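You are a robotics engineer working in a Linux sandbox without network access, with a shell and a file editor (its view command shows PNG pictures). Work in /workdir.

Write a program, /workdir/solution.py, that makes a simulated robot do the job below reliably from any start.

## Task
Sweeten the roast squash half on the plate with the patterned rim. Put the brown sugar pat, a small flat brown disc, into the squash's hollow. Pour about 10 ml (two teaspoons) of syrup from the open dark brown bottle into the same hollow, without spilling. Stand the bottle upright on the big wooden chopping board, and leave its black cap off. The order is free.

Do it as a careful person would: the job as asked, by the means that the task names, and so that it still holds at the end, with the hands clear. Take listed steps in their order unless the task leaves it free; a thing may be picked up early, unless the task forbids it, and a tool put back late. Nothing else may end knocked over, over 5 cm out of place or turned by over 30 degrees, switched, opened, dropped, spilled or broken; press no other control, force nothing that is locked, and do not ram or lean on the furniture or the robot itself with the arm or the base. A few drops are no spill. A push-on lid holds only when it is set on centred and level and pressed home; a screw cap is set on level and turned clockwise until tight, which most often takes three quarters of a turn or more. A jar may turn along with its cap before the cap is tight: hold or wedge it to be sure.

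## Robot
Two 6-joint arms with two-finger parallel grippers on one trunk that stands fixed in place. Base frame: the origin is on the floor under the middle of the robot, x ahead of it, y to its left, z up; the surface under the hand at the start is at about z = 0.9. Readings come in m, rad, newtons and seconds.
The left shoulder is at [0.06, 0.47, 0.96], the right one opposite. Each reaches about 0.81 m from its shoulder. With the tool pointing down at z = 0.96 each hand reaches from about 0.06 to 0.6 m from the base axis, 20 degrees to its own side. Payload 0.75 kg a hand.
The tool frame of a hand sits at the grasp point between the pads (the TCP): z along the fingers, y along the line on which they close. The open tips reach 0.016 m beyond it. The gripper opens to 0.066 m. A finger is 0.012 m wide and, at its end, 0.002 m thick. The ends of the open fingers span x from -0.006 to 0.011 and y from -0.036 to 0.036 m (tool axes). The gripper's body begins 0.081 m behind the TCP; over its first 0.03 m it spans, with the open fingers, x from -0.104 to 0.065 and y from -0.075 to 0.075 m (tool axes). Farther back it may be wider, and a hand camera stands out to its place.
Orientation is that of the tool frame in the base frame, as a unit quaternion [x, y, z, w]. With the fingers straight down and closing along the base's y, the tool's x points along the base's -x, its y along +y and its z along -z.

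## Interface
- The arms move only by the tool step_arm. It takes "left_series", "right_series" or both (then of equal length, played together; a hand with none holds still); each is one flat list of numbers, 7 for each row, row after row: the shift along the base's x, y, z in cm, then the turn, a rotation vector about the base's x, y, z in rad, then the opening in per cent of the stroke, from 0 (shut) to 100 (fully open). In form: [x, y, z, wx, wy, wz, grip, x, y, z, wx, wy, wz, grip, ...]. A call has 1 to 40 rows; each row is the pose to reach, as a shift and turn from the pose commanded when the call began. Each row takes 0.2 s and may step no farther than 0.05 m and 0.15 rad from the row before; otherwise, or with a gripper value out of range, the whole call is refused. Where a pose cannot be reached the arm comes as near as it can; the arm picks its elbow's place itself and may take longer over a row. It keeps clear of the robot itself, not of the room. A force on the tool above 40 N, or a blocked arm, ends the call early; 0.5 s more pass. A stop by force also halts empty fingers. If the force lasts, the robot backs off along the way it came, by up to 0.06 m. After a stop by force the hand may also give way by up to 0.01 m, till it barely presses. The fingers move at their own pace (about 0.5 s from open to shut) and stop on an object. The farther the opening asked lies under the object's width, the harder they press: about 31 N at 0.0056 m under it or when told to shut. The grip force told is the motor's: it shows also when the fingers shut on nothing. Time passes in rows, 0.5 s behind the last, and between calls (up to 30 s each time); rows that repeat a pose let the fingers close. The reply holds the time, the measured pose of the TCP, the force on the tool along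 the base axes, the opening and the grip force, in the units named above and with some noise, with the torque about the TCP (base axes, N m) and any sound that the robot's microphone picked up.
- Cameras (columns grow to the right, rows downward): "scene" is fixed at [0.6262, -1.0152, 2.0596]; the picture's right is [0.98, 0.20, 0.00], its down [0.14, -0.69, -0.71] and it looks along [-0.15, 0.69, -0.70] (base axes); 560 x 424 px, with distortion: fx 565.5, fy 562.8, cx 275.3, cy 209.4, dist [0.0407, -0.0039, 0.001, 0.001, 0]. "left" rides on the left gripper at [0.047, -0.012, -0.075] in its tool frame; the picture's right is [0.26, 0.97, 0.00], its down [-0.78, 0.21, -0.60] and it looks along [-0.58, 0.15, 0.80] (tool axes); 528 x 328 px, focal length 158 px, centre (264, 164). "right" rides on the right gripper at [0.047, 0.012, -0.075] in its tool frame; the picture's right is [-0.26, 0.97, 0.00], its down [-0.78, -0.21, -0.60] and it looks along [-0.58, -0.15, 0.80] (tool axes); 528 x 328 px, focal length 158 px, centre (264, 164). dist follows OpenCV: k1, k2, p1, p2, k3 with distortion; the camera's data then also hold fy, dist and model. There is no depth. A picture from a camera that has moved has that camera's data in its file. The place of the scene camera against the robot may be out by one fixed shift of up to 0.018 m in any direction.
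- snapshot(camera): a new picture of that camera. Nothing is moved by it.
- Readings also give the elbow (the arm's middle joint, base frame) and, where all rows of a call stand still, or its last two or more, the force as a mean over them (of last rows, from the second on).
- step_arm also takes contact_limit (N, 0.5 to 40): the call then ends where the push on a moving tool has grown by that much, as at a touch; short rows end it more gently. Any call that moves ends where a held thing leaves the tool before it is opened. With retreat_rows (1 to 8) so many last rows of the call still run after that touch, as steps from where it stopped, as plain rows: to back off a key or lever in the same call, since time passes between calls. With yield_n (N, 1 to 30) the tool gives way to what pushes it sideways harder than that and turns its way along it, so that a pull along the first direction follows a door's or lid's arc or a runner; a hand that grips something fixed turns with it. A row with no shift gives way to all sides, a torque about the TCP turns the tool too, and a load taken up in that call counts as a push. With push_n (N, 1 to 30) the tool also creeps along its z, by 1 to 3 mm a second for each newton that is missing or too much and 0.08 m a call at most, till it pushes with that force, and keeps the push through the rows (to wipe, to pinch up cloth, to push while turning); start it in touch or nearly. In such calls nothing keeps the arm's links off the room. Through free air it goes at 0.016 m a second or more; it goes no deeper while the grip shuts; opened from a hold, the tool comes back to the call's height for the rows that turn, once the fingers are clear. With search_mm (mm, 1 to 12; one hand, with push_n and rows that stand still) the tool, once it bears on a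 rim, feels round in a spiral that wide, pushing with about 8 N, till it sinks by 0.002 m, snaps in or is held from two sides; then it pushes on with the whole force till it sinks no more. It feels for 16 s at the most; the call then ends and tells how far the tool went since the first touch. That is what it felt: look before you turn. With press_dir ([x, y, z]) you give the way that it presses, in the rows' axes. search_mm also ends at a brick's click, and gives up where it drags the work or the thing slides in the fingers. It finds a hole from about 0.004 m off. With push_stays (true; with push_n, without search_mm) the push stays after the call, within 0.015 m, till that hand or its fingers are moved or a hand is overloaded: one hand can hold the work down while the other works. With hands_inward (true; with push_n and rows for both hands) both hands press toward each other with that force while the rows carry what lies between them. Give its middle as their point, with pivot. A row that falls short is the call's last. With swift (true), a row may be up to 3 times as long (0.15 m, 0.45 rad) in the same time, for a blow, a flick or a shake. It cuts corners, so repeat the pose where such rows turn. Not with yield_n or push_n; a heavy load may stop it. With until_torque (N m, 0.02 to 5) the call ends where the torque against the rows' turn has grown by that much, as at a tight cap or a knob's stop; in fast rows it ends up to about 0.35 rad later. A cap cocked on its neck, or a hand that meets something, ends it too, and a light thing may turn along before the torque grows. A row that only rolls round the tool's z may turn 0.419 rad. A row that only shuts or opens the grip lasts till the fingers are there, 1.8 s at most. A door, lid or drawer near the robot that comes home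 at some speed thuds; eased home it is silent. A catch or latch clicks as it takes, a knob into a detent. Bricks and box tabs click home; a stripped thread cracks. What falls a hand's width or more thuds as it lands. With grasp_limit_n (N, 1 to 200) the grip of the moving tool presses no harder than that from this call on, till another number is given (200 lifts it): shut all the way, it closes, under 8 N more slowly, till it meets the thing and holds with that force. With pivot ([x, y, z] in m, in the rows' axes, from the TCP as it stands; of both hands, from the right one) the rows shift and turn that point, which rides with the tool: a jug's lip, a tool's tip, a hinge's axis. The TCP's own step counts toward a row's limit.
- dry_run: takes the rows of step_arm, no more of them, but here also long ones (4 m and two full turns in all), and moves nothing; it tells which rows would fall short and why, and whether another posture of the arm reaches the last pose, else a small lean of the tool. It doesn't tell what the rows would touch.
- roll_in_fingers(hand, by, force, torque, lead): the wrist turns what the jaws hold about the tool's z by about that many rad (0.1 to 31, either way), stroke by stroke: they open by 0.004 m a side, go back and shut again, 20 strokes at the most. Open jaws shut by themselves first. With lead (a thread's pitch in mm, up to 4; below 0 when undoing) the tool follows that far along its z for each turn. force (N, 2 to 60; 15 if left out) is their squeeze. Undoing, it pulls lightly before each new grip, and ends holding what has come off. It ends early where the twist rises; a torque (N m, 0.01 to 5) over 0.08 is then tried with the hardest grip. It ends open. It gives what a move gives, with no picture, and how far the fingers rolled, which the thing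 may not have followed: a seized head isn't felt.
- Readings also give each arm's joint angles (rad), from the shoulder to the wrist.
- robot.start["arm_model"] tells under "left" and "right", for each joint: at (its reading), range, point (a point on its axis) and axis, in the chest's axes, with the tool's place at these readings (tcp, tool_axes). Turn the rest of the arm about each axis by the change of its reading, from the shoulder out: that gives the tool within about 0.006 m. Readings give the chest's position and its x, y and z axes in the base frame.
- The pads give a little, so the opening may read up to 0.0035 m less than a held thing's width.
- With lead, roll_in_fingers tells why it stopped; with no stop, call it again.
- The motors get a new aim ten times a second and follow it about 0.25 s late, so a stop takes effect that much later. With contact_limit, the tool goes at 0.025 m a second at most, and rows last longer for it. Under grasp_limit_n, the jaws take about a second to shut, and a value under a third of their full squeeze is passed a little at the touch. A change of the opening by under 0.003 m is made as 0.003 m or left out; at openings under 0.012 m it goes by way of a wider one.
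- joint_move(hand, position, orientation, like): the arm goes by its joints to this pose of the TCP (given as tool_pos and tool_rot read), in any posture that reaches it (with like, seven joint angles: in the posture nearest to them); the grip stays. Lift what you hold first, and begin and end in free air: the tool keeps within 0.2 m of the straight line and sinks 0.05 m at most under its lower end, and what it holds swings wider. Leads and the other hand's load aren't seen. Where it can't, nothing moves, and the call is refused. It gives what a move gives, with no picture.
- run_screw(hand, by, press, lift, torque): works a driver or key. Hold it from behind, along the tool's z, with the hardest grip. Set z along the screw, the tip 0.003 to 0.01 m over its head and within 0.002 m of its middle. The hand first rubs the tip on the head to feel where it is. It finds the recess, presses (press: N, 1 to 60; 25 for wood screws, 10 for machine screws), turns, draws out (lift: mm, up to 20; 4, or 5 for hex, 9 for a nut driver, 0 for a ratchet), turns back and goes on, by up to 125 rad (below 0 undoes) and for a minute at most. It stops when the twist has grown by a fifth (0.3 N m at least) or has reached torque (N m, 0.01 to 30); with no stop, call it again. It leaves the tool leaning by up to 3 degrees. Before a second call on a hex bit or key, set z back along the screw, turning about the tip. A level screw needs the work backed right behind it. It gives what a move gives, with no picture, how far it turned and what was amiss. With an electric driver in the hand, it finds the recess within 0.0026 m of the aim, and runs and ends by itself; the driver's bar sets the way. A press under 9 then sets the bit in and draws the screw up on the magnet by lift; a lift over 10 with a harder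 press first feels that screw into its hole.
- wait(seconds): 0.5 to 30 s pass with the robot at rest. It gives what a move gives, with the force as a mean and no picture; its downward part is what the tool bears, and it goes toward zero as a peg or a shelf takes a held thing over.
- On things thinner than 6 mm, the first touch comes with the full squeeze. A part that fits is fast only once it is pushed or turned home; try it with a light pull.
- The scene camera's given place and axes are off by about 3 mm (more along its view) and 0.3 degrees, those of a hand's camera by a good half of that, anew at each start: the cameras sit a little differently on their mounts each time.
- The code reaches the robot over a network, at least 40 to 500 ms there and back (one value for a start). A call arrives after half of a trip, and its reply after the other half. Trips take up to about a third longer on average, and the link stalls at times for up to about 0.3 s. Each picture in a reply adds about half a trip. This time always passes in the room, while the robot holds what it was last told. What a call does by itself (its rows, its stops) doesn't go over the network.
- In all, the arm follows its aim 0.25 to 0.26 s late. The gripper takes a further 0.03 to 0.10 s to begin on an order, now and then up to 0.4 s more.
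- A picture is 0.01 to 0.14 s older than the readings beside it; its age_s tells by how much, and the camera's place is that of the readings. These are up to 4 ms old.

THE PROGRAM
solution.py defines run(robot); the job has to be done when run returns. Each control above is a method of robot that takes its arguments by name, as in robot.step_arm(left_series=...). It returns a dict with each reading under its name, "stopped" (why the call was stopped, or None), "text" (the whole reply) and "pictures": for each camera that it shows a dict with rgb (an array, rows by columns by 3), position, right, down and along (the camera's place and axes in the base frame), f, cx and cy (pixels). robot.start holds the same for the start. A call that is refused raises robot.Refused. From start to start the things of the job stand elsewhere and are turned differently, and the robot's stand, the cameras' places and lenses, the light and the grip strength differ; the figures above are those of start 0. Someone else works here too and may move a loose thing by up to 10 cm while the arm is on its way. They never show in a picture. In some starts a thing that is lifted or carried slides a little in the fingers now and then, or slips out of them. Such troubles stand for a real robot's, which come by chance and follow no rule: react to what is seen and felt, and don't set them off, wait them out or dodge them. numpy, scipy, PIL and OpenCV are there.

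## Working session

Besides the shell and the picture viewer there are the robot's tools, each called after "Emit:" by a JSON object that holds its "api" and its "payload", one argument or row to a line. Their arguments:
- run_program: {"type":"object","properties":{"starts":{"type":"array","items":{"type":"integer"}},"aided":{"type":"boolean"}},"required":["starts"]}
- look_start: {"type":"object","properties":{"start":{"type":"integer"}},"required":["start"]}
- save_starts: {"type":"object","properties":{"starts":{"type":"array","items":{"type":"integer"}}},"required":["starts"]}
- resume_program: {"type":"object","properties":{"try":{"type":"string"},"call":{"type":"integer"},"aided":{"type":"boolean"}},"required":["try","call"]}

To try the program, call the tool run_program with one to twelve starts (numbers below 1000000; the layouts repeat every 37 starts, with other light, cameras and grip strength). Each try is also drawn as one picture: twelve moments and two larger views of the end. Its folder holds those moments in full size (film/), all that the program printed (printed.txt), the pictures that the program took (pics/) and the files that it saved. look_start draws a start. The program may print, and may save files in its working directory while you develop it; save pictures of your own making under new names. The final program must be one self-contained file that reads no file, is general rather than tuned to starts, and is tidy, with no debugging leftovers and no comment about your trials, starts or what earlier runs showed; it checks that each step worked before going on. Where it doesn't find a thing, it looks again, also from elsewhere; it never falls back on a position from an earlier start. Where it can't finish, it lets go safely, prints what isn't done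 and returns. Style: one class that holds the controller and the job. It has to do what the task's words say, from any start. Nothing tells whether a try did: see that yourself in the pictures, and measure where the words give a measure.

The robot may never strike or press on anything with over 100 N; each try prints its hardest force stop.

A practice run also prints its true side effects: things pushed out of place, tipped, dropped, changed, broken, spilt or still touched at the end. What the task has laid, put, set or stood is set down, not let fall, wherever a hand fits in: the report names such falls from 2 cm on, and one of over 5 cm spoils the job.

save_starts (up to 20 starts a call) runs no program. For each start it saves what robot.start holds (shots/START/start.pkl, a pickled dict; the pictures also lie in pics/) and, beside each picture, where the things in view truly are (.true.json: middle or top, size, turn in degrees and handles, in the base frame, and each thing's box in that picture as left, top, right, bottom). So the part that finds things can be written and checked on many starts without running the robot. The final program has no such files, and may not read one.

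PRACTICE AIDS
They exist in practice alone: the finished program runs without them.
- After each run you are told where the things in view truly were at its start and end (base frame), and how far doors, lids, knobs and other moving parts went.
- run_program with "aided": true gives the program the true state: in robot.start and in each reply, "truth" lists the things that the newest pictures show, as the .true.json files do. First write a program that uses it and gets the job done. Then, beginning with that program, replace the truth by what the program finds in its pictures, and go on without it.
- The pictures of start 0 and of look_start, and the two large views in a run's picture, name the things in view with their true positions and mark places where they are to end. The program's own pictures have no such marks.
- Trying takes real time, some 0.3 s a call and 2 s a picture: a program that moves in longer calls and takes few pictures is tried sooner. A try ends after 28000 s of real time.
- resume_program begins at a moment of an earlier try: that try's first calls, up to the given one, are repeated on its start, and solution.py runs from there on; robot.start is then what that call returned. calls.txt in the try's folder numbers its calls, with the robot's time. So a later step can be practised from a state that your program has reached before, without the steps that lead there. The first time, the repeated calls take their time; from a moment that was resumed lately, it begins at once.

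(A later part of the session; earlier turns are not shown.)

```bash
cd /workdir; ls; ls dev; wc -l dev/core.py; sed -n 1,330p dev/core.py
```

```text
dev
pics
runs
shots
solution.py
start0
b1.py
b2.py
base.py
botcal.py
cal_label.py
cal_off.py
cal_scale.py
core.py
core_v1.py
core_v2.py
core_v3.py
core_v4.py
core_v5.py
core_v6.py
dbg.py
dn.py
e1.py
e2.py
e3.py
e30.py
e31.py
e32.py
e33.py
e34.py
e4.py
e5.py
e6.py
ed.py
exp1.py
exp2.py
exp3.py
exp4.py
exp5.py
exp6.py
exp7.py
fb.py
fing.py
fingcal.py
full.py
h1.py
hb.py
hb2.py
held.pkl
held1.py
held2.py
held_mid.pkl
held_new.pkl
held_old.pkl
jump.py
kin.py
last.py
m0.png
m1.png
mk.py
mkheld.py
mont.py
off.py
pa.py
pat1.py
pat2.py
pert.py
platecal.py
pool1.py
pool2.py
pourlib.py
pre.pkl
pt.py
pv.py
pz.py
q1.py
q2.py
rp.py
seq.py
show.py
st.py
t1.py
t2.py
t5.py
tab.py
th.py
th2.py
tv.py
views.pkl
vis.py
x1.py
x2.py
x3.py
x4.py
x5.py
x6.py
x7.py
x8.py
zoom.py
1103 dev/core.py
"""Sweeten a roast squash half: lay the sugar pat in its hollow, pour syrup on it, stand the bottle on the board."""
from contextlib import suppress
from types import SimpleNamespace

import cv2
import numpy as np
from scipy.spatial.transform import Rotation

UP = np.array([0.0, 0.0, 1.0])
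DEG = np.pi / 180

# The robot (metres; tool frame where it concerns a hand).
SHOULDER = {"left": np.array([0.06, 0.47, 0.96]), "right": np.array([0.06, -0.47, 0.96])}
LENS_PLACE = {"left": np.array([0.047, -0.0124, -0.0755]), "right": np.array([0.047, 0.0124, -0.0755])}
LENS_AXES = {
    "left": np.array([[0.2555, 0.9668, 0], [-0.7763, 0.205, -0.596], [-0.5762, 0.1525, 0.803]]),
    "right": np.array([[-0.2555, 0.9668, 0], [-0.7763, -0.205, -0.596], [-0.5762, -0.1525, 0.803]]),
}
WRIST_REACH, HAND_LENGTH = 0.585, 0.2
PARK = {"left": np.array([0.35, 0.47, 1.2, 43 * DEG, 0, 0]), "right": np.array([0.3, -0.4, 1.13, 65 * DEG, 170 * DEG, 0])}
LOOKOUTS = ((0.32, 15 * DEG), (0.32, 50 * DEG), (0.44, 30 * DEG), (0.44, 60 * DEG))  # reach, bearing toward the middle
STROKE = 0.066
TIP = np.array([0.004, 0.0, 0.016])
PAD = np.array([0.004, 0.0, 0.012])  # where the fingers meet a flat thing
# Finger shapes as (x, distance outward from the pad, z): two convex pieces, and the edges that the camera sees.
FINGER_PIECES = (
    np.array([[0, 0, 16.5], [9, 0, 16.5], [9, 2, 16.5], [0, 2, 16.5], [-14, 0, -55], [18, 0, -60],
              [14, 26, -30], [-8, 26, -30]]) / 1000,
    np.array([[14, 24, -28], [-12, 24, -28], [15, 38, -32], [-14, 40, -32], [17, 43, -60], [-20, 45, -55],
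              [-20, 0, -55], [18, 0, -70], [-30, 45, -80], [-30, 0, -80]]) / 1000,
)
FINGER_EDGES = np.array([[[8.4, 4.1, 13.7], [12.7, 12.5, -6.8]], [[6.8, 0, 15.7], [2.2, 0, 15.7]],
                         [[-2.0, 0, 12.2], [-15.9, 3.8, -26.4]]]) / 1000

# The things (metres; heights from what each stands on).
COUNTER = 0.9
PLATE_BAND = ((0.1146, 0.0177), (0.1498, 0.026))  # radius and height of the pattern's inner and outer border
PLATE_PROFILE = np.array([[80, 7], [115, 18], [150, 26], [153, 26], [156, 0]]) / 1000  # radius, height
BOTTLE_PROFILE = np.array([[0, 27.8], [88, 27.8], [100, 26.2], [110, 23.3], [120, 18.6], [130, 13.4],
                           [135, 12.5], [150, 12.5]]) / 1000  # height, radius
BOTTLE_HEIGHT, NECK = BOTTLE_PROFILE[-1]
BOTTLE_RADIUS = BOTTLE_PROFILE[0, 1]
LABEL, LABEL_RADIUS = (0.0283, 0.0837), 0.0284
STRIPES = (0.0318, 0.0341, 0.0779, 0.0802)  # the borders of the label's two dark stripes
GRASP_HEIGHT = 0.05
PAT_RADIUS, PAT_HEIGHT = 0.0098, 0.009
HOLLOW_FLOOR = 0.019
GLAZE_RADIUS, GLAZE_LEVEL = 0.0225, 0.024  # the glossy film that the hollow holds from roasting
HOLLOW_FLARE = 0.85  # growth of the hollow's radius with height
BOARD_TOP = 0.038
CARRY_HEIGHT = COUNTER + BOARD_TOP + 0.052  # of the bottle's foot
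POUR_HEIGHT = 0.122  # of the hand over the hollow's floor; the gripper's rail then clears the squash
POUR_PITCH, POUR_SIDE = 4 * DEG, 15 * DEG
FIRST_TILT, LAST_TILT = 70 * DEG, 106 * DEG
DIP = np.array([-12, -8, -4, 0, 0, 0, -4, -8, -12]) * DEG  # row by row, from its deepest tilt
DOSE, LEAST_DOSE = 10.0, 8.7  # ml
MAP_STEP = 0.004


class Unfinished(Exception):
    """A step of the job could not be done."""


class SquashJob:
    def __init__(self, robot):
        self.robot = robot
        self.state = robot.start
        self.grip = {hand: 100.0 for hand in SHOULDER}
        self.command = {hand: self.pose(hand) for hand in SHOULDER}
        self.lens_shift = {hand: np.zeros(3) for hand in SHOULDER}
        self.lean = {hand: np.zeros(3) for hand in SHOULDER}  # true minus read turn, about the arm's own axes
        self.plate = self.hollow = None
        self.survey = None  # the left camera's view of the board
        self.held = None  # the bottle's foot and axis in the left tool frame
        self.origin = {}  # where each hand took what it holds
        self.dose = 0.0  # ml poured so far

    # ------------------------------------------------------------------ geometry

    @staticmethod
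    def unit(v):
        return v / np.maximum(np.linalg.norm(v, axis=-1, keepdims=True), 1e-12)

    @staticmethod
    def turn(vector):
        return Rotation.from_rotvec(vector).as_matrix()

    @classmethod
    def outward(cls, hand, point):
        """The level direction from the hand's shoulder to the point."""
        return cls.unit((point[:3] - SHOULDER[hand]) * [1, 1, 0])

    @classmethod
    def bearing(cls, hand, point):
        """The arm's own axes at this point: outward, to the left and up."""
        out = cls.outward(hand, point)
        return np.column_stack([out, np.cross(UP, out), UP])

    @staticmethod
    def posed(point, pitch=0.0, roll=0.0, side=0.0):
        """A hand's pose, or a change of it: the fingers pitch down, and turn aside out of the arm's upright plane."""
        return np.r_[point, pitch, roll, side]

    @classmethod
    def axes(cls, hand, pose):
        return cls.bearing(hand, pose) @ Rotation.from_euler("YXZ", [np.pi / 2 + pose[3], -pose[5], pose[4]]).as_matrix()

    @classmethod
    def pose_of(cls, hand, place, axes):
        pitch, side, roll = Rotation.from_matrix(cls.bearing(hand, place).T @ axes).as_euler("YXZ")
        return cls.posed(place, (pitch + np.pi / 2) % (2 * np.pi) - np.pi, roll, -side)

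    def true_axes(self, hand, pose):
        return self.turn(self.bearing(hand, pose) @ self.lean[hand]) @ self.axes(hand, pose)

    @classmethod
    def steepest(cls, hand, point, limit):
        """The steepest pitch up to the limit at which the hand reaches the point with some bend left in the elbow."""
        for pitch in np.arange(limit, 0, -DEG):
            wrist = point - HAND_LENGTH * (cls.outward(hand, point) * np.cos(pitch) - UP * np.sin(pitch))
            if np.linalg.norm(wrist - SHOULDER[hand]) < WRIST_REACH:
                break
        return pitch

    # ------------------------------------------------------------------ motion

    def pose(self, hand):
        """The pose that the motors read."""
        axes = Rotation.from_quat(self.state[hand + "_tool_rot"]).as_matrix()
        return self.pose_of(hand, np.array(self.state[hand + "_tool_pos"]), axes)

    def miss(self, hand, goal):
        """What the command must gain to bring the read pose to the goal.

        The turn aside is only commanded: a nearly straight wrist would whirl to correct it."""
        return np.r_[(goal - self.pose(hand))[:5], goal[5] - self.command[hand][5]]

    def swing(self, hand, pose):
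        """Go through free air by the joints; this also makes the commanded pose exactly known."""
        quaternion = Rotation.from_matrix(self.axes(hand, pose)).as_quat()
        self.state = self.robot.joint_move(hand=hand, position=pose[:3].tolist(), orientation=quaternion.tolist())
        self.command[hand] = self.pose(hand) if self.state["stopped"] else np.array(pose)

    def play(self, hand, poses, **options):
        """Command these poses, one a row. Returns why the arm stopped, or None."""
        for first in range(0, len(poses), 40):
            start = self.command[hand]
            back = self.axes(hand, start).T
            rows = []
            for pose in poses[first:first + 40]:
                turn = Rotation.from_matrix(self.axes(hand, pose) @ back).as_rotvec()
                rows += np.r_[(pose[:3] - start[:3]) * 100, turn, self.grip[hand]].tolist()
            self.state = self.robot.step_arm(**{hand + "_series": rows}, **options)
            self.command[hand] = np.array(pose)
            if self.state["stopped"]:
                self.command[hand] = self.pose(hand)
                return self.state["stopped"]
        return None

    def path(self, hand, start, goal, speed, spin=0.5):
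        """Rows from start to goal that ease in and out; speed in m/s, spin in rad/s."""
        step = goal - start
        swept = np.linalg.norm(self.outward(hand, goal) - self.outward(hand, start)) * 1.3
        seconds = max(np.linalg.norm(step[:3]) / speed, (np.linalg.norm(step[3:5]) + abs(step[5]) + swept) / spin)
        count = int(seconds * 1.3 / 0.2) + 1
        share = np.arange(1, count + 1) / count
        return list(start + np.outer(share - 0.3 * np.sin(2 * np.pi * share) / (2 * np.pi), step))

    def move(self, hand, goal, speed=0.15, spin=0.5, within=0.004, tries=4):
        """Bring the read pose to the goal; the soft joints' error is taken out in a few more calls."""
        start = self.command[hand]
        stopped = self.play(hand, self.path(hand, start, start + self.miss(hand, goal), speed, spin))
        for _ in range(tries):
            miss = self.miss(hand, goal)
            if stopped or np.linalg.norm(miss * [1, 1, 1, 0.1, 0.1, 0]) < within:
                break
            stopped = self.nudge(hand, np.clip(0.8 * miss, -0.02, 0.02))
        if stopped:
            self.nudge(hand, self.posed(0.02 * UP), 4)  # a stop leaves the hand lower than it was meant to be
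            raise Unfinished(stopped)

    def nudge(self, hand, step, rows=1, **options):
        """Change the commanded pose by this step, evenly over some rows. Returns why the arm stopped, or None."""
        return self.play(hand, [self.command[hand] + step * (row + 1) / rows for row in range(rows)], **options)

    def shift(self, hand, back, up, speed=0.06):
        """Move the hand toward its shoulder and upward."""
        pose = np.r_[self.pose(hand)[:5], self.command[hand][5]]
        self.move(hand, pose + self.posed(up * UP - back * self.outward(hand, pose)), speed, within=0.01, tries=3)

    def swivel(self, hand, angle):
        """Turn the hand to the left about the upright through its wrist, which stays in place."""
        axes = self.axes(hand, self.command[hand])
        wrist = self.command[hand][:3] - HAND_LENGTH * axes[:, 2]
        turned = self.turn(np.outer(np.linspace(0, angle, 13)[1:], UP)) @ axes
        self.play(hand, [self.pose_of(hand, wrist + HAND_LENGTH * step[:, 2], step) for step in turned])

    def touch_down(self, hand, goal):
        """Lower the hand till it, or its load, bears on something. Returns whether that is at about the goal's height.

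        The joints' friction also halts the hand at times, so a touch is a halt that lasts or that takes more force."""
        height, idle, friction = self.pose(hand)[2], 0, max(self.state[hand + "_force"][2], 8)
        while height > goal[2] - 0.016 and idle < 0.045:
            near = height < goal[2] + 0.016
            step = self.miss(hand, goal) * (0 if near and idle else 0.5)
            step[2] = -0.003 if near else -0.007
            before = self.pose(hand)[2]
            if self.nudge(hand, step, 2):
                break
            now, force, idle = self.pose(hand)[2], self.state[hand + "_force"][2], idle - step[2]
            self.note("down", self.pose(hand) - goal, idle, self.state[hand + "_force"], friction)
            if now < height - 0.002:
                height, idle, friction = now, 0, friction if near else max(friction, force)
            elif force > friction + 6 or (near and idle > 0.01 and now > before - 0.001):
                return near
        return False

    def set_grip(self, hand, width, **options):
        self.grip[hand] = float(np.clip(100 * width / STROKE, 0, 100))
        self.play(hand, [self.command[hand]] * 3, **options)
        return self.state[hand + "_gripper_width"]

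    # ------------------------------------------------------------------ cameras

    def view(self, name, picture):
        """A picture with its camera's pose; for a hand also the tool's pose and where the fingers hide the room."""
        u, _, v = np.linalg.svd(np.array([picture["right"], picture["down"], picture["along"]]))
        view = SimpleNamespace(
            name=name, rgb=np.asarray(picture["rgb"], np.float32), eye=np.array(picture["position"], float), axes=u @ v,
            focal=np.array([picture["f"], picture.get("fy", picture["f"])]), dist=picture.get("dist"),
            centre=np.array([picture["cx"], picture["cy"]]) - 0.5, clear=np.ones(picture["rgb"].shape[:2], np.uint8))
        if name == "scene":
            return view
        view.tool = view.axes.T @ LENS_AXES[name]
        view.tcp = view.eye - view.tool @ LENS_PLACE[name]
        view.eye += view.tool @ self.lens_shift[name]
        for side in (-1, 1):
            for piece in FINGER_PIECES:
                points = (piece + [0, self.state[name + "_gripper_width"] / 2, 0]) * [1, side, 1]
                self.hide(view, view.tcp + points @ view.tool.T, 5)
        view.lean = np.zeros(3)
        self.tip_view(view)
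        return view

    def look(self, name):
        return self.view(name, self.robot.snapshot(camera=name)["pictures"][name])

    def tip_view(self, view):
        """Turn a hand's view about its TCP to the lean now known for that hand."""
        turn = self.turn(self.bearing(view.name, view.tcp) @ (self.lean[view.name] - view.lean))
        view.lean = self.lean[view.name]
        view.eye = view.tcp + turn @ (view.eye - view.tcp)
        view.axes = view.axes @ turn.T
        view.tool = turn @ view.tool

    def hide(self, view, points, margin):
        """Leave the outline of these points, and some pixels round it, out of all searches."""
        hull = cv2.convexHull(np.clip(self.project(view, points), -5000, 5000).astype(np.int32))
        cv2.fillPoly(view.clear, [hull], 0)
        cv2.polylines(view.clear, [hull], True, 0, 2 * margin + 1)

    @staticmethod
    def unmasked(view):
        """The same view with nothing left out, for the fingers themselves and for what stands before them."""
        return SimpleNamespace(**{**vars(view), "clear": np.ones_like(view.clear)})

    @staticmethod
    def project(view, points):
        local = (points - view.eye) @ view.axes.T
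        flat = local[..., :2] / np.maximum(local[..., 2:], 1e-3)
        if view.dist is not None:
            k1, k2, p1, p2, k3 = view.dist
            x, y = flat[..., 0], flat[..., 1]
            r = np.minimum(x * x + y * y, 2)
            gain = 1 + r * (k1 + r * (k2 + r * k3))
            flat = np.stack([x * gain + 2 * p1 * x * y + p2 * (r + 2 * x * x),
                             y * gain + p1 * (r + 2 * y * y) + 2 * p2 * x * y], -1)
        return flat * view.focal + view.centre

    @staticmethod
    def sample(image, pixels, smooth=True):
        """Image values at an array of pixels (rows by columns by 2); zero outside."""
        pixels = np.clip(pixels, -10, 2000).astype(np.float32)
        mode = cv2.INTER_LINEAR if smooth else cv2.INTER_NEAREST
        return np.concatenate([cv2.remap(image, pixels[i:i + 30000], None, mode) for i in range(0, len(pixels), 30000)])

    @staticmethod
    def blur(image, sigma):
        return cv2.GaussianBlur(image, (0, 0), sigma)

    @staticmethod
    def grid(centre, spans, step):
        ticks = [np.arange(-round(span / step), round(span / step) + 1) * step for span in spans]
        return centre + np.stack(np.meshgrid(*ticks), -1).reshape(-1, 3)

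    def overhead(self, view, centre, span, step):
        """A level square as the view shows it: its points, their colours, and whether each is in sight."""
        points = self.grid(centre, (span, span, 0), step)
        points = points.reshape(2 * round(span / step) + 1, -1, 3)
        pixels = self.project(view, points)
        return points, self.sample(view.rgb, pixels), self.sample(view.clear, pixels, False) > 0

    @staticmethod
    def ground(tones):
        """The usual tone of the paler of these points."""
        return np.median(tones[tones[:, 1] >= np.percentile(tones[:, 1], 55)], 0)

    # ------------------------------------------------------------------ fitting outlines to pictures
    # An outline is a set of points on a thing's edges, each with the normal of the plane through the eye and the
    # edge. The normal points to the brighter side.

    def edge_pixels(self, view, outline):
        points, normals = outline
        return self.project(view, points), self.unit(normals @ view.axes[:2].T)

    def contrast(self, view, shade, outline, gap):
        """For each of many outlines: how much brighter the picture is on the side that should be, point by point."""
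        pixels, across = self.edge_pixels(view, outline)
        sides = [pixels + gap * across, pixels - gap * across]
        bright, dark = (self.sample(shade, side) for side in sides)
        seen = self.sample(view.clear, sides[0], False) & self.sample(view.clear, sides[1], False)
        return (bright - dark) / (bright + dark + 20) * seen, seen

    def nearest_edges(self, view, shade, outline, reach):
        """Where each point's edge really lies, within reach pixels; and whether there is one."""
        pixels, across = self.edge_pixels(view, outline)
        steps = np.arange(-reach - 1.5, reach + 1.6, 0.5)
        lines = pixels[:, None] + steps[:, None] * across[:, None]
        values = self.sample(self.blur(shade, 0.5 + reach / 10), lines)
        rise, steps = values[:, 4:] - values[:, :-4], steps[2:-2]
```

```bash
cd /workdir; sed -n 330,720p dev/core.py
```

```text
        rise, steps = values[:, 4:] - values[:, :-4], steps[2:-2]
        best = np.argmax((rise * np.exp(-0.3 * (steps / reach) ** 2))[:, 1:-1], 1) + 1
        a, b, c = (rise[np.arange(len(best)), best + k] for k in (-1, 0, 1))
        offset = steps[best] + 0.5 * np.clip(0.5 * (a - c) / np.minimum(a - 2 * b + c, -1e-6), -1, 1)
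        seen = self.sample(view.clear, lines, False).all(1)
        return pixels + offset[:, None] * across, across, seen, seen & (b > 10)

    def align(self, view, shade, model, spread, reaches):
        """Find the numbers, near zero by the given spread, for which model(numbers) lies on the picture's edges.

        Returns them with the share of the visible points that have an edge, and the number of such points."""
        spread = np.array(spread)
        numbers = np.zeros(len(spread))
        for reach in reaches:
            targets, across, seen, found = self.nearest_edges(view, shade, model(numbers), reach)

            def misses(trial):
                return ((self.project(view, model(trial)[0]) - targets) * across).sum(1)

            for _ in range(4):
                miss = misses(numbers)
                slopes = np.column_stack([(misses(numbers + 0.01 * step) - miss) / 0.01 for step in np.diag(spread)])
                weighted = slopes.T * found / (1 + (3 * miss / reach) ** 2) / reach
                numbers = numbers - spread * np.linalg.solve(weighted @ slopes + np.eye(len(spread)),
                                                             weighted @ miss + numbers / spread)
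        slack = np.maximum(0.0009 * view.focal[0] / np.linalg.norm(model(numbers)[0] - view.eye, axis=1), 1)
        hits = np.sum(found & (np.abs(misses(numbers)) < slack))
        return numbers, hits / max(seen.sum(), 1), hits

    def fit_round(self, view, shade, outline_of, foot, axis, shift, tilt, reaches):
        """Fit a round thing's place and axis, trusting the guess by shift (m) and tilt (rad)."""
        first = self.unit(np.cross(axis, view.axes[0] + 0.3 * view.axes[2]))
        sideways = np.array([first, np.cross(axis, first)])

        def placed(numbers):
            return foot + numbers[:3], self.unit(axis + numbers[3:] @ sideways)

        numbers, share, hits = self.align(view, shade, lambda n: outline_of(view.eye, *placed(n)),
                                          np.r_[np.ones(3) * shift, tilt, tilt], reaches)
        foot, axis = placed(numbers)
        return SimpleNamespace(foot=foot, axis=axis, share=share, hits=hits)

    def circle_outline(self, eye, centre, axis, radius, count, sign):
        """A circle that is brighter outside (sign 1) or inside (sign -1)."""
        first = self.unit(np.cross(axis, [1.0, 0, 0]))
        angles = np.arange(count)[:, None] * 2 * np.pi / count
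        radial = np.cos(angles) * first + np.sin(angles) * np.cross(axis, first)
        points = centre[..., None, :] + radius * radial
        return points, sign * np.cross(points - eye, np.cross(axis, radial))

    def plate_outline(self, eye, foot, axis, count=120):
        rings = [self.circle_outline(eye, foot + height * axis, axis, radius, count, sign)
                 for (radius, height), sign in zip(PLATE_BAND, (-1, 1))]
        return tuple(np.concatenate(part, -2) for part in zip(*rings))

    def bottle_outline(self, eye, foot, axis, count=16):
        """The label's lower and upper border, the mouth's rim, and both flanks of the dark glass."""
        arc = np.linspace(-0.85, 0.85, count)
        flank = np.r_[np.linspace(0.007, 0.023, count // 3), np.linspace(0.09, 0.146, count)]
        heights = np.r_[np.repeat(LABEL, count), np.full(count // 2, BOTTLE_HEIGHT), flank, flank]
        round_by = np.r_[arc, arc, arc[::2], np.ones(len(flank)), -np.ones(len(flank))]
        ring = np.r_[np.ones(count), -np.ones(count), np.ones(count // 2), np.zeros(2 * len(flank))]
        return self.bottle_edges(eye, foot, axis, heights, np.interp(heights, *BOTTLE_PROFILE.T), round_by, ring)

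    def label_outline(self, eye, foot, axis, count=16):
        """The label from close by: borders, stripes and flanks. The flanks count both ways, as the room may be darker."""
        arc, flank = np.linspace(-0.85, 0.85, count), np.linspace(STRIPES[1] + 0.002, STRIPES[2] - 0.002, count)
        heights = np.r_[np.repeat([LABEL[0], *STRIPES, LABEL[1]], count), np.tile(flank, 4)]
        round_by = np.r_[np.tile(arc, 6), np.repeat([1, -1, 1, -1], count)]
        ring = np.repeat([1, -1] * 3 + [0] * 4, count)
        points, normals = self.bottle_edges(eye, foot, axis, heights, np.full(len(ring), LABEL_RADIUS), round_by, ring)
        return points, normals * np.repeat([1] * 8 + [-1] * 2, count)[:, None]

    def bottle_edges(self, eye, foot, axis, heights, radii, round_by, ring):
        """Points on the bottle, round_by from its front (0) to a flank (1, -1), on rings brighter above (1) or below (-1)."""
        slopes = (np.interp(heights + 0.002, *BOTTLE_PROFILE.T) - np.interp(heights - 0.002, *BOTTLE_PROFILE.T)) / 0.004
        to_eye = eye - foot
        above = (to_eye @ axis)[..., None]
        distance = np.linalg.norm(to_eye - above * axis, axis=-1, keepdims=True) + 1e-6
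        front = ((to_eye - above * axis) / distance)[..., None, :]
        angles = round_by * np.arccos(np.clip((radii + slopes * (above - heights)) / distance, -1, 1))
        angles = angles + np.pi * ((heights == BOTTLE_HEIGHT) & (above > BOTTLE_HEIGHT))
        radial = np.cos(angles)[..., None] * front + np.sin(angles)[..., None] * np.cross(axis, front)
        points = foot[..., None, :] + heights[:, None] * axis + radii[:, None] * radial
        planes = np.cross(points - eye, np.cross(axis, radial))
        planes *= (np.sign(planes @ axis) * ring)[..., None]
        return points, np.where(ring[:, None] == 0, radial - slopes[:, None] * axis, planes)

    # ------------------------------------------------------------------ finding things

    def calibrate_lens(self, view):
        """Measure how a hand's camera sits on its mount, from the edges of the open fingers."""
        points, normals = [], []
        for side in (-1, 1):
            for (start, end), count in zip((FINGER_EDGES + [0, STROKE / 2, 0]) * [1, side, 1], (12, 6, 12)):
                normal = np.cross(start - LENS_PLACE[view.name], end - start)
                normal *= np.sign(normal @ (start - [0.003, side * (STROKE / 2 + 0.004), 0]))
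                points += list(np.linspace(start, end, count))
                normals += [normal] * count
        points, normals = np.array(points), np.array(normals) @ view.tool.T
        shift, share, _ = self.align(self.unmasked(view), view.rgb.max(2),
                                     lambda n: (view.tcp + (points - n) @ view.tool.T, normals), [0.002] * 3, (8, 5, 3, 2))
        if share > 0.6:
            self.lens_shift[view.name] = self.lens_shift[view.name] + shift
        return share > 0.6

    def level_view(self, view, found):
        """A thing known to stand upright tells how the hand truly leans: correct the view and the thing's place."""
        error = np.cross(found.axis, UP)
        self.lean[view.name] = view.lean + error @ self.bearing(view.name, view.tcp)
        self.tip_view(view)
        found.foot = view.tcp + self.turn(error) @ (found.foot - view.tcp)
        found.axis = UP

    def find_plate(self, view, near, span, least=50, slant=0.0):
        """The middle of the plate's foot, or None; at least so many points of its pattern's borders must be seen.

        The camera may lean by slant more than is known."""
        shade = view.rgb.min(2)
        scale = view.focal[0] / np.linalg.norm(near - view.eye)
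        soft, guesses = self.blur(shade, 0.004 * scale), []
        for turn in self.turn(self.grid(np.zeros(3), (slant, slant, 0), 4 * DEG)):
            feet = view.eye + (self.grid(near, (span, span, 0), 0.008) - view.eye) @ turn.T
            score, _ = self.contrast(view, soft, self.plate_outline(view.eye, feet, turn @ UP, 72), 0.009 * scale)
            score = np.minimum(score, 0.25).sum(1)
            guesses.append((score.max(), feet[np.argmax(score)], turn @ UP))
        guesses.sort(key=lambda guess: -guess[0])
        doubt = (0.012, 0.005, (5, 3, 2, 2)) if view.name == "scene" else (0.015, 0.01 + least / 1000, (14, 10, 7, 4, 3, 2))
        found = max((self.fit_round(view, shade, self.plate_outline, foot, axis, *doubt) for _, foot, axis in guesses[:5]),
                    key=lambda fit: fit.hits)
        self.note("plate", view.name, found.foot, found.share, found.hits)
        if found.share < 0.6 or found.hits < least:
            return None
        if view.name != "scene":
            self.level_view(view, found)
        return found.foot

    def find_pat(self, view, near, span):
        """The middle of the pat's underside, or None: a brown spot of its size, alone on a pale ground."""
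        points, rgb, seen = self.overhead(view, near + PAT_HEIGHT / 2 * UP, span + 0.03, 0.001)
        if seen.sum() < 500:
            return None
        tone = np.log(self.blur(rgb, 1) + 8)
        relative = tone - self.ground(tone[seen])
        brown = seen & (relative[..., 1] < -0.35) & (relative @ [3, -2, -1] > 0.45)
        count, labels, stats, middles = cv2.connectedComponentsWithStats(
            cv2.morphologyEx(brown.astype(np.uint8), cv2.MORPH_OPEN, np.ones((5, 5))))
        best, least = None, 1.1
        for label in range(1, count):
            column, row = np.round(middles[label]).astype(int)
            if not 80 < stats[label, cv2.CC_STAT_AREA] < 900 or min(row, column, len(seen) - 1 - max(row, column)) < 26:
                continue
            window = np.s_[row - 26:row + 27, column - 26:column + 27]
            distance = np.linalg.norm(points[window] - points[row, column], axis=-1)
            ring = seen[window] & (distance > 0.018) & (distance < 0.026)
            if ring.sum() < 300 or not seen[window][distance < 0.008].all():
                continue
            local = tone[window] - self.ground(tone[window][ring])
            red, green, blue = local[distance < 0.005].mean(0)
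            spot = points[window][(labels[window] == label) & (local[..., 1] < 0.42 * green)]
            if len(spot) < 80:
                continue
            width, length = 4 * np.sqrt(np.linalg.eigvalsh(np.cov(spot[:, :2].T)))
            pale, clutter = (local[ring][:, 1] > -0.35).mean(), brown[window][ring].mean()
            misfit = np.linalg.norm([(width - 0.017) / 0.007, (length - 0.02) / 0.012, (green + 1) / 0.6, clutter / 0.15,
                                     (red - green - 0.26) / 0.16, (green - blue - 0.2) / 0.18, (1 - pale) / 0.8])
            self.note("spot", points[row, column], width, length, green, red - green, green - blue, pale, clutter, misfit)
            if misfit < least:
                best, least = spot.mean(0) - PAT_HEIGHT / 2 * UP, misfit
        return best

    def find_held_pat(self, view):
        """Where the pat's middle is in the right tool frame, as seen against a pale ground."""
        def edge(numbers):
            middle = view.tcp + view.tool @ (PAD + [numbers[0], 0, 0])
            return self.circle_outline(view.eye, middle, UP, PAT_RADIUS + numbers[1], 48, 1)

        (along, size), share, hits = self.align(view, view.rgb[..., 2], edge, [0.004, 0.001], (10, 6, 4, 2))
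        self.note("heldpat", along, size, share, hits)
        return PAD + [along * (share > 0.5), 0, 0]

    def flesh_shade(self, view):
        """How yellow the picture is: the squash's flesh is bright in this, glaze and syrup are dark."""
        return 3 * np.maximum(view.rgb[..., 1] - view.rgb[..., 2], 0)

    def find_hollow(self, view, near, span):
        """The middle of the hollow's floor, or None: a dark disc with yellow flesh round it."""
        shade, rise = self.flesh_shade(view), (GLAZE_LEVEL - HOLLOW_FLOOR) * UP
        scale = view.focal[0] / np.linalg.norm(near - view.eye)
        places = self.grid(near + rise, (span, span, 0), 0.004)
        score, seen = self.contrast(view, self.blur(shade, 0.002 * scale),
                                    self.circle_outline(view.eye, places, UP, 1.15 * GLAZE_RADIUS, 24, 1), 0.006 * scale)
        place = places[np.argmax(np.minimum(score, 0.3).sum(1) / np.maximum(seen.sum(1), 14))]
        numbers, share, hits = self.align(
            view, shade, lambda n: self.circle_outline(view.eye, place + [n[0], n[1], 0], UP, 1.05 * GLAZE_RADIUS + n[2], 48, 1),
            [0.005, 0.005, 0.002], np.maximum(np.array([0.006, 0.004, 0.003]) * scale, 2))
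        place = place + [*numbers[:2], 0]
        pixels = self.project(view, self.circle_outline(view.eye, place + 0.01 * UP, UP, 0.031, 48, 1)[0])[None]
        red, green, blue = self.sample(view.rgb, pixels)[self.sample(view.clear, pixels, False) > 0].T
        yellow = np.sum((blue < 0.5 * red) & (green - blue > 0.12 * red))
        self.note("hollow", place, share, hits, numbers[2], yellow, len(red))
        return place - rise if share > 0.5 and hits > 10 and yellow > 0.5 * len(red) else None

    def locate_hollow(self, view):
        """Bring the places of the plate and the hollow up to date from a view of the right hand."""
        plate = self.find_plate(view, self.plate, 0.12)
        if plate is not None:
            self.hollow, self.plate = self.hollow + plate - self.plate, plate
        hollow = self.find_hollow(view, self.hollow, 0.02)
        if hollow is None:
            hollow = self.find_hollow(view, np.r_[self.plate[:2], self.hollow[2]], 0.07)
        if hollow is not None:
            self.hollow = hollow
        return hollow is not None

    def pool_volume(self, view):
        """The millilitres of syrup in the hollow, from how wide the pool has spread up the flaring wall."""
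        def edge(numbers):
            surface = self.hollow + numbers + (GLAZE_LEVEL - HOLLOW_FLOOR + 0.002) * UP
            return self.circle_outline(view.eye, surface, UP, radius(numbers), 96, 1)

        def radius(numbers):
            return GLAZE_RADIUS + HOLLOW_FLARE * (numbers[2] + 0.002)

        found, share, _ = self.align(view, self.flesh_shade(view), edge, [0.001, 0.001, 0.004], (8, 5, 3, 2, 2))
        if share < 0.3:
            raise Unfinished("the pool of syrup was lost from sight")
        return 1e6 * np.pi * (radius(found) ** 3 - GLAZE_RADIUS ** 3) / (3 * HOLLOW_FLARE)

    @staticmethod
    def bottle_shade(view, distance):
        """The picture's green, with the label's print and stripes wiped out."""
        size = 2 * int(0.0025 * view.focal[0] / distance) + 1
        return cv2.morphologyEx(view.rgb[..., 1], cv2.MORPH_CLOSE, cv2.getStructuringElement(cv2.MORPH_ELLIPSE, (size, size)))

    def bottle_score(self, view, shade, feet, axis, gap):
        """How well the picture shows a bottle at each of these places: label borders and flanks must all be there."""
        score, _ = self.contrast(view, self.blur(shade, gap / 2), self.bottle_outline(view.eye, feet, axis, 8), gap)
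        score = np.minimum(score, 0.4)
        parts = [score[:, :8], score[:, 8:16], score[:, 20:30], score[:, 30:]]
        means = np.array([part.mean(1) for part in parts])
        return means.mean(0) + means[:2].min(0)

    def find_bottle(self, view, near, span):
        """The middle of the standing bottle's foot, or None."""
        feet = self.grid(near, (span, span, 0), 0.005)
        scale = view.focal[0] / np.linalg.norm(near + 0.06 * UP - view.eye)
        score = self.bottle_score(view, view.rgb[..., 1], feet, UP, 0.007 * scale)
        fixed = view.name == "scene"
        fits = []
        for _ in range(5):
            peak = feet[np.argmax(score)]
            score[np.linalg.norm(feet - peak, axis=1) < 0.025] = -np.inf
            scale = view.focal[0] / np.linalg.norm(peak + 0.06 * UP - view.eye)
            close = self.grid(peak, (0.018, 0.018, 0 if fixed else 0.012), 0.003)
            shade = self.bottle_shade(view, view.focal[0] / scale)
            peak = close[np.argmax(self.bottle_score(view, shade, close, UP, 0.004 * scale))]
            reaches = np.maximum(np.array([0.004, 0.003, 0.002, 0.001]) * scale, 2)
            fits.append(self.fit_round(view, shade, self.bottle_outline, peak, UP,
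                                       (0.008, 0.008, 0.0005 if fixed else 0.008), 0.005 if fixed else 0.05, reaches))
            if fits[-1].hits > 55 and fits[-1].share > 0.7:
                break
        found = max(fits, key=lambda fit: fit.hits - 100 * np.linalg.norm(fit.axis - UP))
        proof = 1 if span > 0.03 else 0.75  # less is needed where the place is known already
        if found.share < 0.55 * proof or found.hits < 38 * proof:
            return None
        if not fixed:
            self.level_view(view, found)
        return found.foot

    def seat_guesses(self, view):
        """Ways in which the bottle may sit between the pads, slid down or inward or swivelled; the likeliest first."""
        soft, lens = self.blur(view.rgb[..., 1], 1.5), view.tcp + view.tool @ (LENS_PLACE["left"] * [1, 0, 1])
        gaps, rises = np.meshgrid(np.geomspace(0.014, 0.07, 28), np.arange(-0.6, 1.2, 0.025))  # of the label's top
        guesses = []
        for angle in np.arange(12, 53, 4) * DEG:
            axis, ahead = view.tool @ [-np.cos(angle), 0, -np.sin(angle)], view.tool @ [-np.sin(angle), 0, np.cos(angle)]
            feet = lens + np.outer(gaps + LABEL_RADIUS, ahead) + np.outer(gaps * rises - LABEL[1], axis)
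            score, _ = self.contrast(view, soft, self.label_outline(view.eye, feet, axis, 6), 3)
            score = np.clip(score, -0.03, 0.15).sum(1)
            guesses.append((score.max(), feet[np.argmax(score)], axis))
        return [guess[1:] for guess in sorted(guesses, key=lambda guess: -guess[0])]

    def find_held_bottle(self, view):
        """Measure how the bottle sits in the left hand. Returns whether its label was seen there."""
        def fit(foot, axis):
            return self.fit_round(view, view.rgb[..., 1], self.label_outline, foot, axis, 0.003, 0.05, (7, 5, 3, 2, 2))

        view = self.unmasked(view)
        found = fit(view.tcp + view.tool @ self.held.foot, view.tool @ self.held.axis)
        if found.share < 0.7:
            fits = [found] + [fit(*guess) for guess in self.seat_guesses(view)]
            found = max(fits, key=lambda one: one.hits * one.share ** 2)
        self.note("held", found.share, found.hits, view.tool.T @ (found.foot - view.tcp), view.tool.T @ found.axis)
        if found.share < 0.55 or found.hits < 45:
            return False
        self.held = SimpleNamespace(foot=view.tool.T @ (found.foot - view.tcp), axis=view.tool.T @ found.axis)
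        return True

    def map_board(self, view):
        """A level map at the board's height: its points, and their distances from all but bare wood and from tall things."""
        points, rgb, seen = self.overhead(view, SHOULDER["left"] * [1, 1, 0] + [0.6, 0, COUNTER + BOARD_TOP], 0.48, MAP_STEP)
        tone = np.log(self.blur(view.rgb, 0.7) + 8) - self.ground(np.log(rgb[seen] + 8))
        red, green, blue = np.moveaxis(tone, -1, 0)
        wood = (view.clear > 0) & (red - green > 0.16) & (red - green < 0.8) & (green - blue > 0.08) & (green > -1.5)
        on_map = self.sample(wood * -green, self.project(view, points), False)
        if np.count_nonzero(on_map) > 1000:
            wood &= -green < np.median(on_map[on_map != 0]) + 0.4
        layers = [cv2.medianBlur(self.sample(wood.astype(np.uint8), self.project(view, points + height * UP), False), 3)
                  for height in np.arange(0, 0.11, 0.02)]
        bare = MAP_STEP * cv2.distanceTransform(np.pad(layers[0], 1), cv2.DIST_L2, 5)[1:-1, 1:-1]
        top = np.zeros_like(layers[0])
        if bare.max() > 0.03:
            cv2.fillPoly(top, [cv2.convexHull(cv2.findNonZero((bare > 0.025).astype(np.uint8)))], 1)
        hidden = cv2.morphologyEx(1 - np.max(layers, 0), cv2.MORPH_OPEN, np.ones((3, 3)))
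        tall = hidden & cv2.dilate(top, np.ones((9, 9))) & seen
        return SimpleNamespace(points=points, bare=bare, open=MAP_STEP * cv2.distanceTransform(1 - tall, cv2.DIST_L2, 5))

    def board_spot(self, board, bare):
        """The best place for the bottle, or None: on bare wood, in reach, with room for the hand behind it."""
        points = board.points
        reach = np.linalg.norm((points - SHOULDER["left"])[..., :2], axis=-1)
        out = (points - SHOULDER["left"])[..., :2] / reach[..., None]
        cells = (points - points[0, 0])[..., :2] / MAP_STEP
        room = np.min([self.sample(board.open, cells - back * out / MAP_STEP) for back in np.arange(0, 0.25, 0.03)], 0)
        fit = (bare > 0.04) & (room > 0.1) & (reach < 0.73)
        score = np.minimum(np.minimum(bare, room - 0.07), 0.11) - np.interp(reach, (0.4, 0.6, 0.65, 0.73), (0.007, 0, 0.002, 0.06))
        best = np.unravel_index(np.argmax(score + fit), score.shape)
        self.note("boardspot", points[best], bare[best], room[best], reach[best])
        return points[best] if fit[best] else None

    def seek(self, hand, name, find):
        """Look for a thing with the scene camera, then with the hand's camera from one place after another."""
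        side = np.sign(SHOULDER[hand][1])
        near = np.array([0.42, 0.15 * side, COUNTER])
        place = find(self.look("scene"), near, 0.35)
        for reach, bearing in LOOKOUTS:
            if place is not None:
                break
            point = SHOULDER[hand] + [reach * np.cos(bearing), -side * reach * np.sin(bearing), 0.22]
            self.move(hand, self.posed(point, 60 * DEG, PARK[hand][4]), tries=0)
            place = find(self.look(hand), near, 0.35)
        if place is None:
            raise Unfinished(f"the {name} was not found")
        return place

    def find_squash(self):
        """Find the plate and the hollow on it, unless their places are known."""
        if self.plate is None:
            self.plate = self.seek("right", "plate", self.find_plate)
            self.hollow = self.plate + HOLLOW_FLOOR * UP
            self.move("right", self.watch_pose(0.15, 0.25), tries=0)
            self.locate_hollow(self.look("right"))

    def watch_hollow(self):
        """Put the right hand's camera close over the hollow, a little to the side, and return what it sees."""
        self.find_squash()
        for _ in range(4):
            goal = self.watch_pose(0.105, 0.15)
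            if np.linalg.norm((goal - self.pose("right"))[:3]) > 0.012:
                self.move("right", goal, 0.1, tries=1)
            view, before = self.look("right"), self.hollow
            if self.locate_hollow(view) and np.linalg.norm(self.hollow - before) < 0.012:
                return view
        self.plate = None
        raise Unfinished("the squash's hollow was not found")

    def watch_pose(self, back, height):
        """The right hand's pose that has its camera this far behind and above the hollow."""
        pose = self.posed(self.hollow - back * self.outward("right", self.hollow) + height * UP, 35 * DEG, PARK["right"][4])
        pose[:3] -= self.axes("right", pose) @ LENS_PLACE["right"]
        return pose

    # ------------------------------------------------------------------ the sugar pat

    def holds(self, hand):
        low, high = (0.04, 0.06) if hand == "left" else (0.006, 0.025)
        return self.grip[hand] == 0 and low < self.state[hand + "_gripper_width"] < high

    def tip_pose(self, point, tip=TIP, pitch=76 * DEG):
        """The right hand's pose, from above and with level fingertips, that puts its tip (tool frame) at the point."""
        pose = self.posed(point, self.steepest("right", point + 0.02 * UP, pitch), PARK["right"][4])
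        for _ in range(3):
            pose[5] += self.true_axes("right", pose)[2, 1]
        pose[:3] -= self.true_axes("right", pose) @ tip
        return pose

    def take_pat(self, pat):
        """Come down on the pat step by step, looking anew before each, and pinch it lightly.

        Where the squash overhangs it, the hand comes at a slant."""
```

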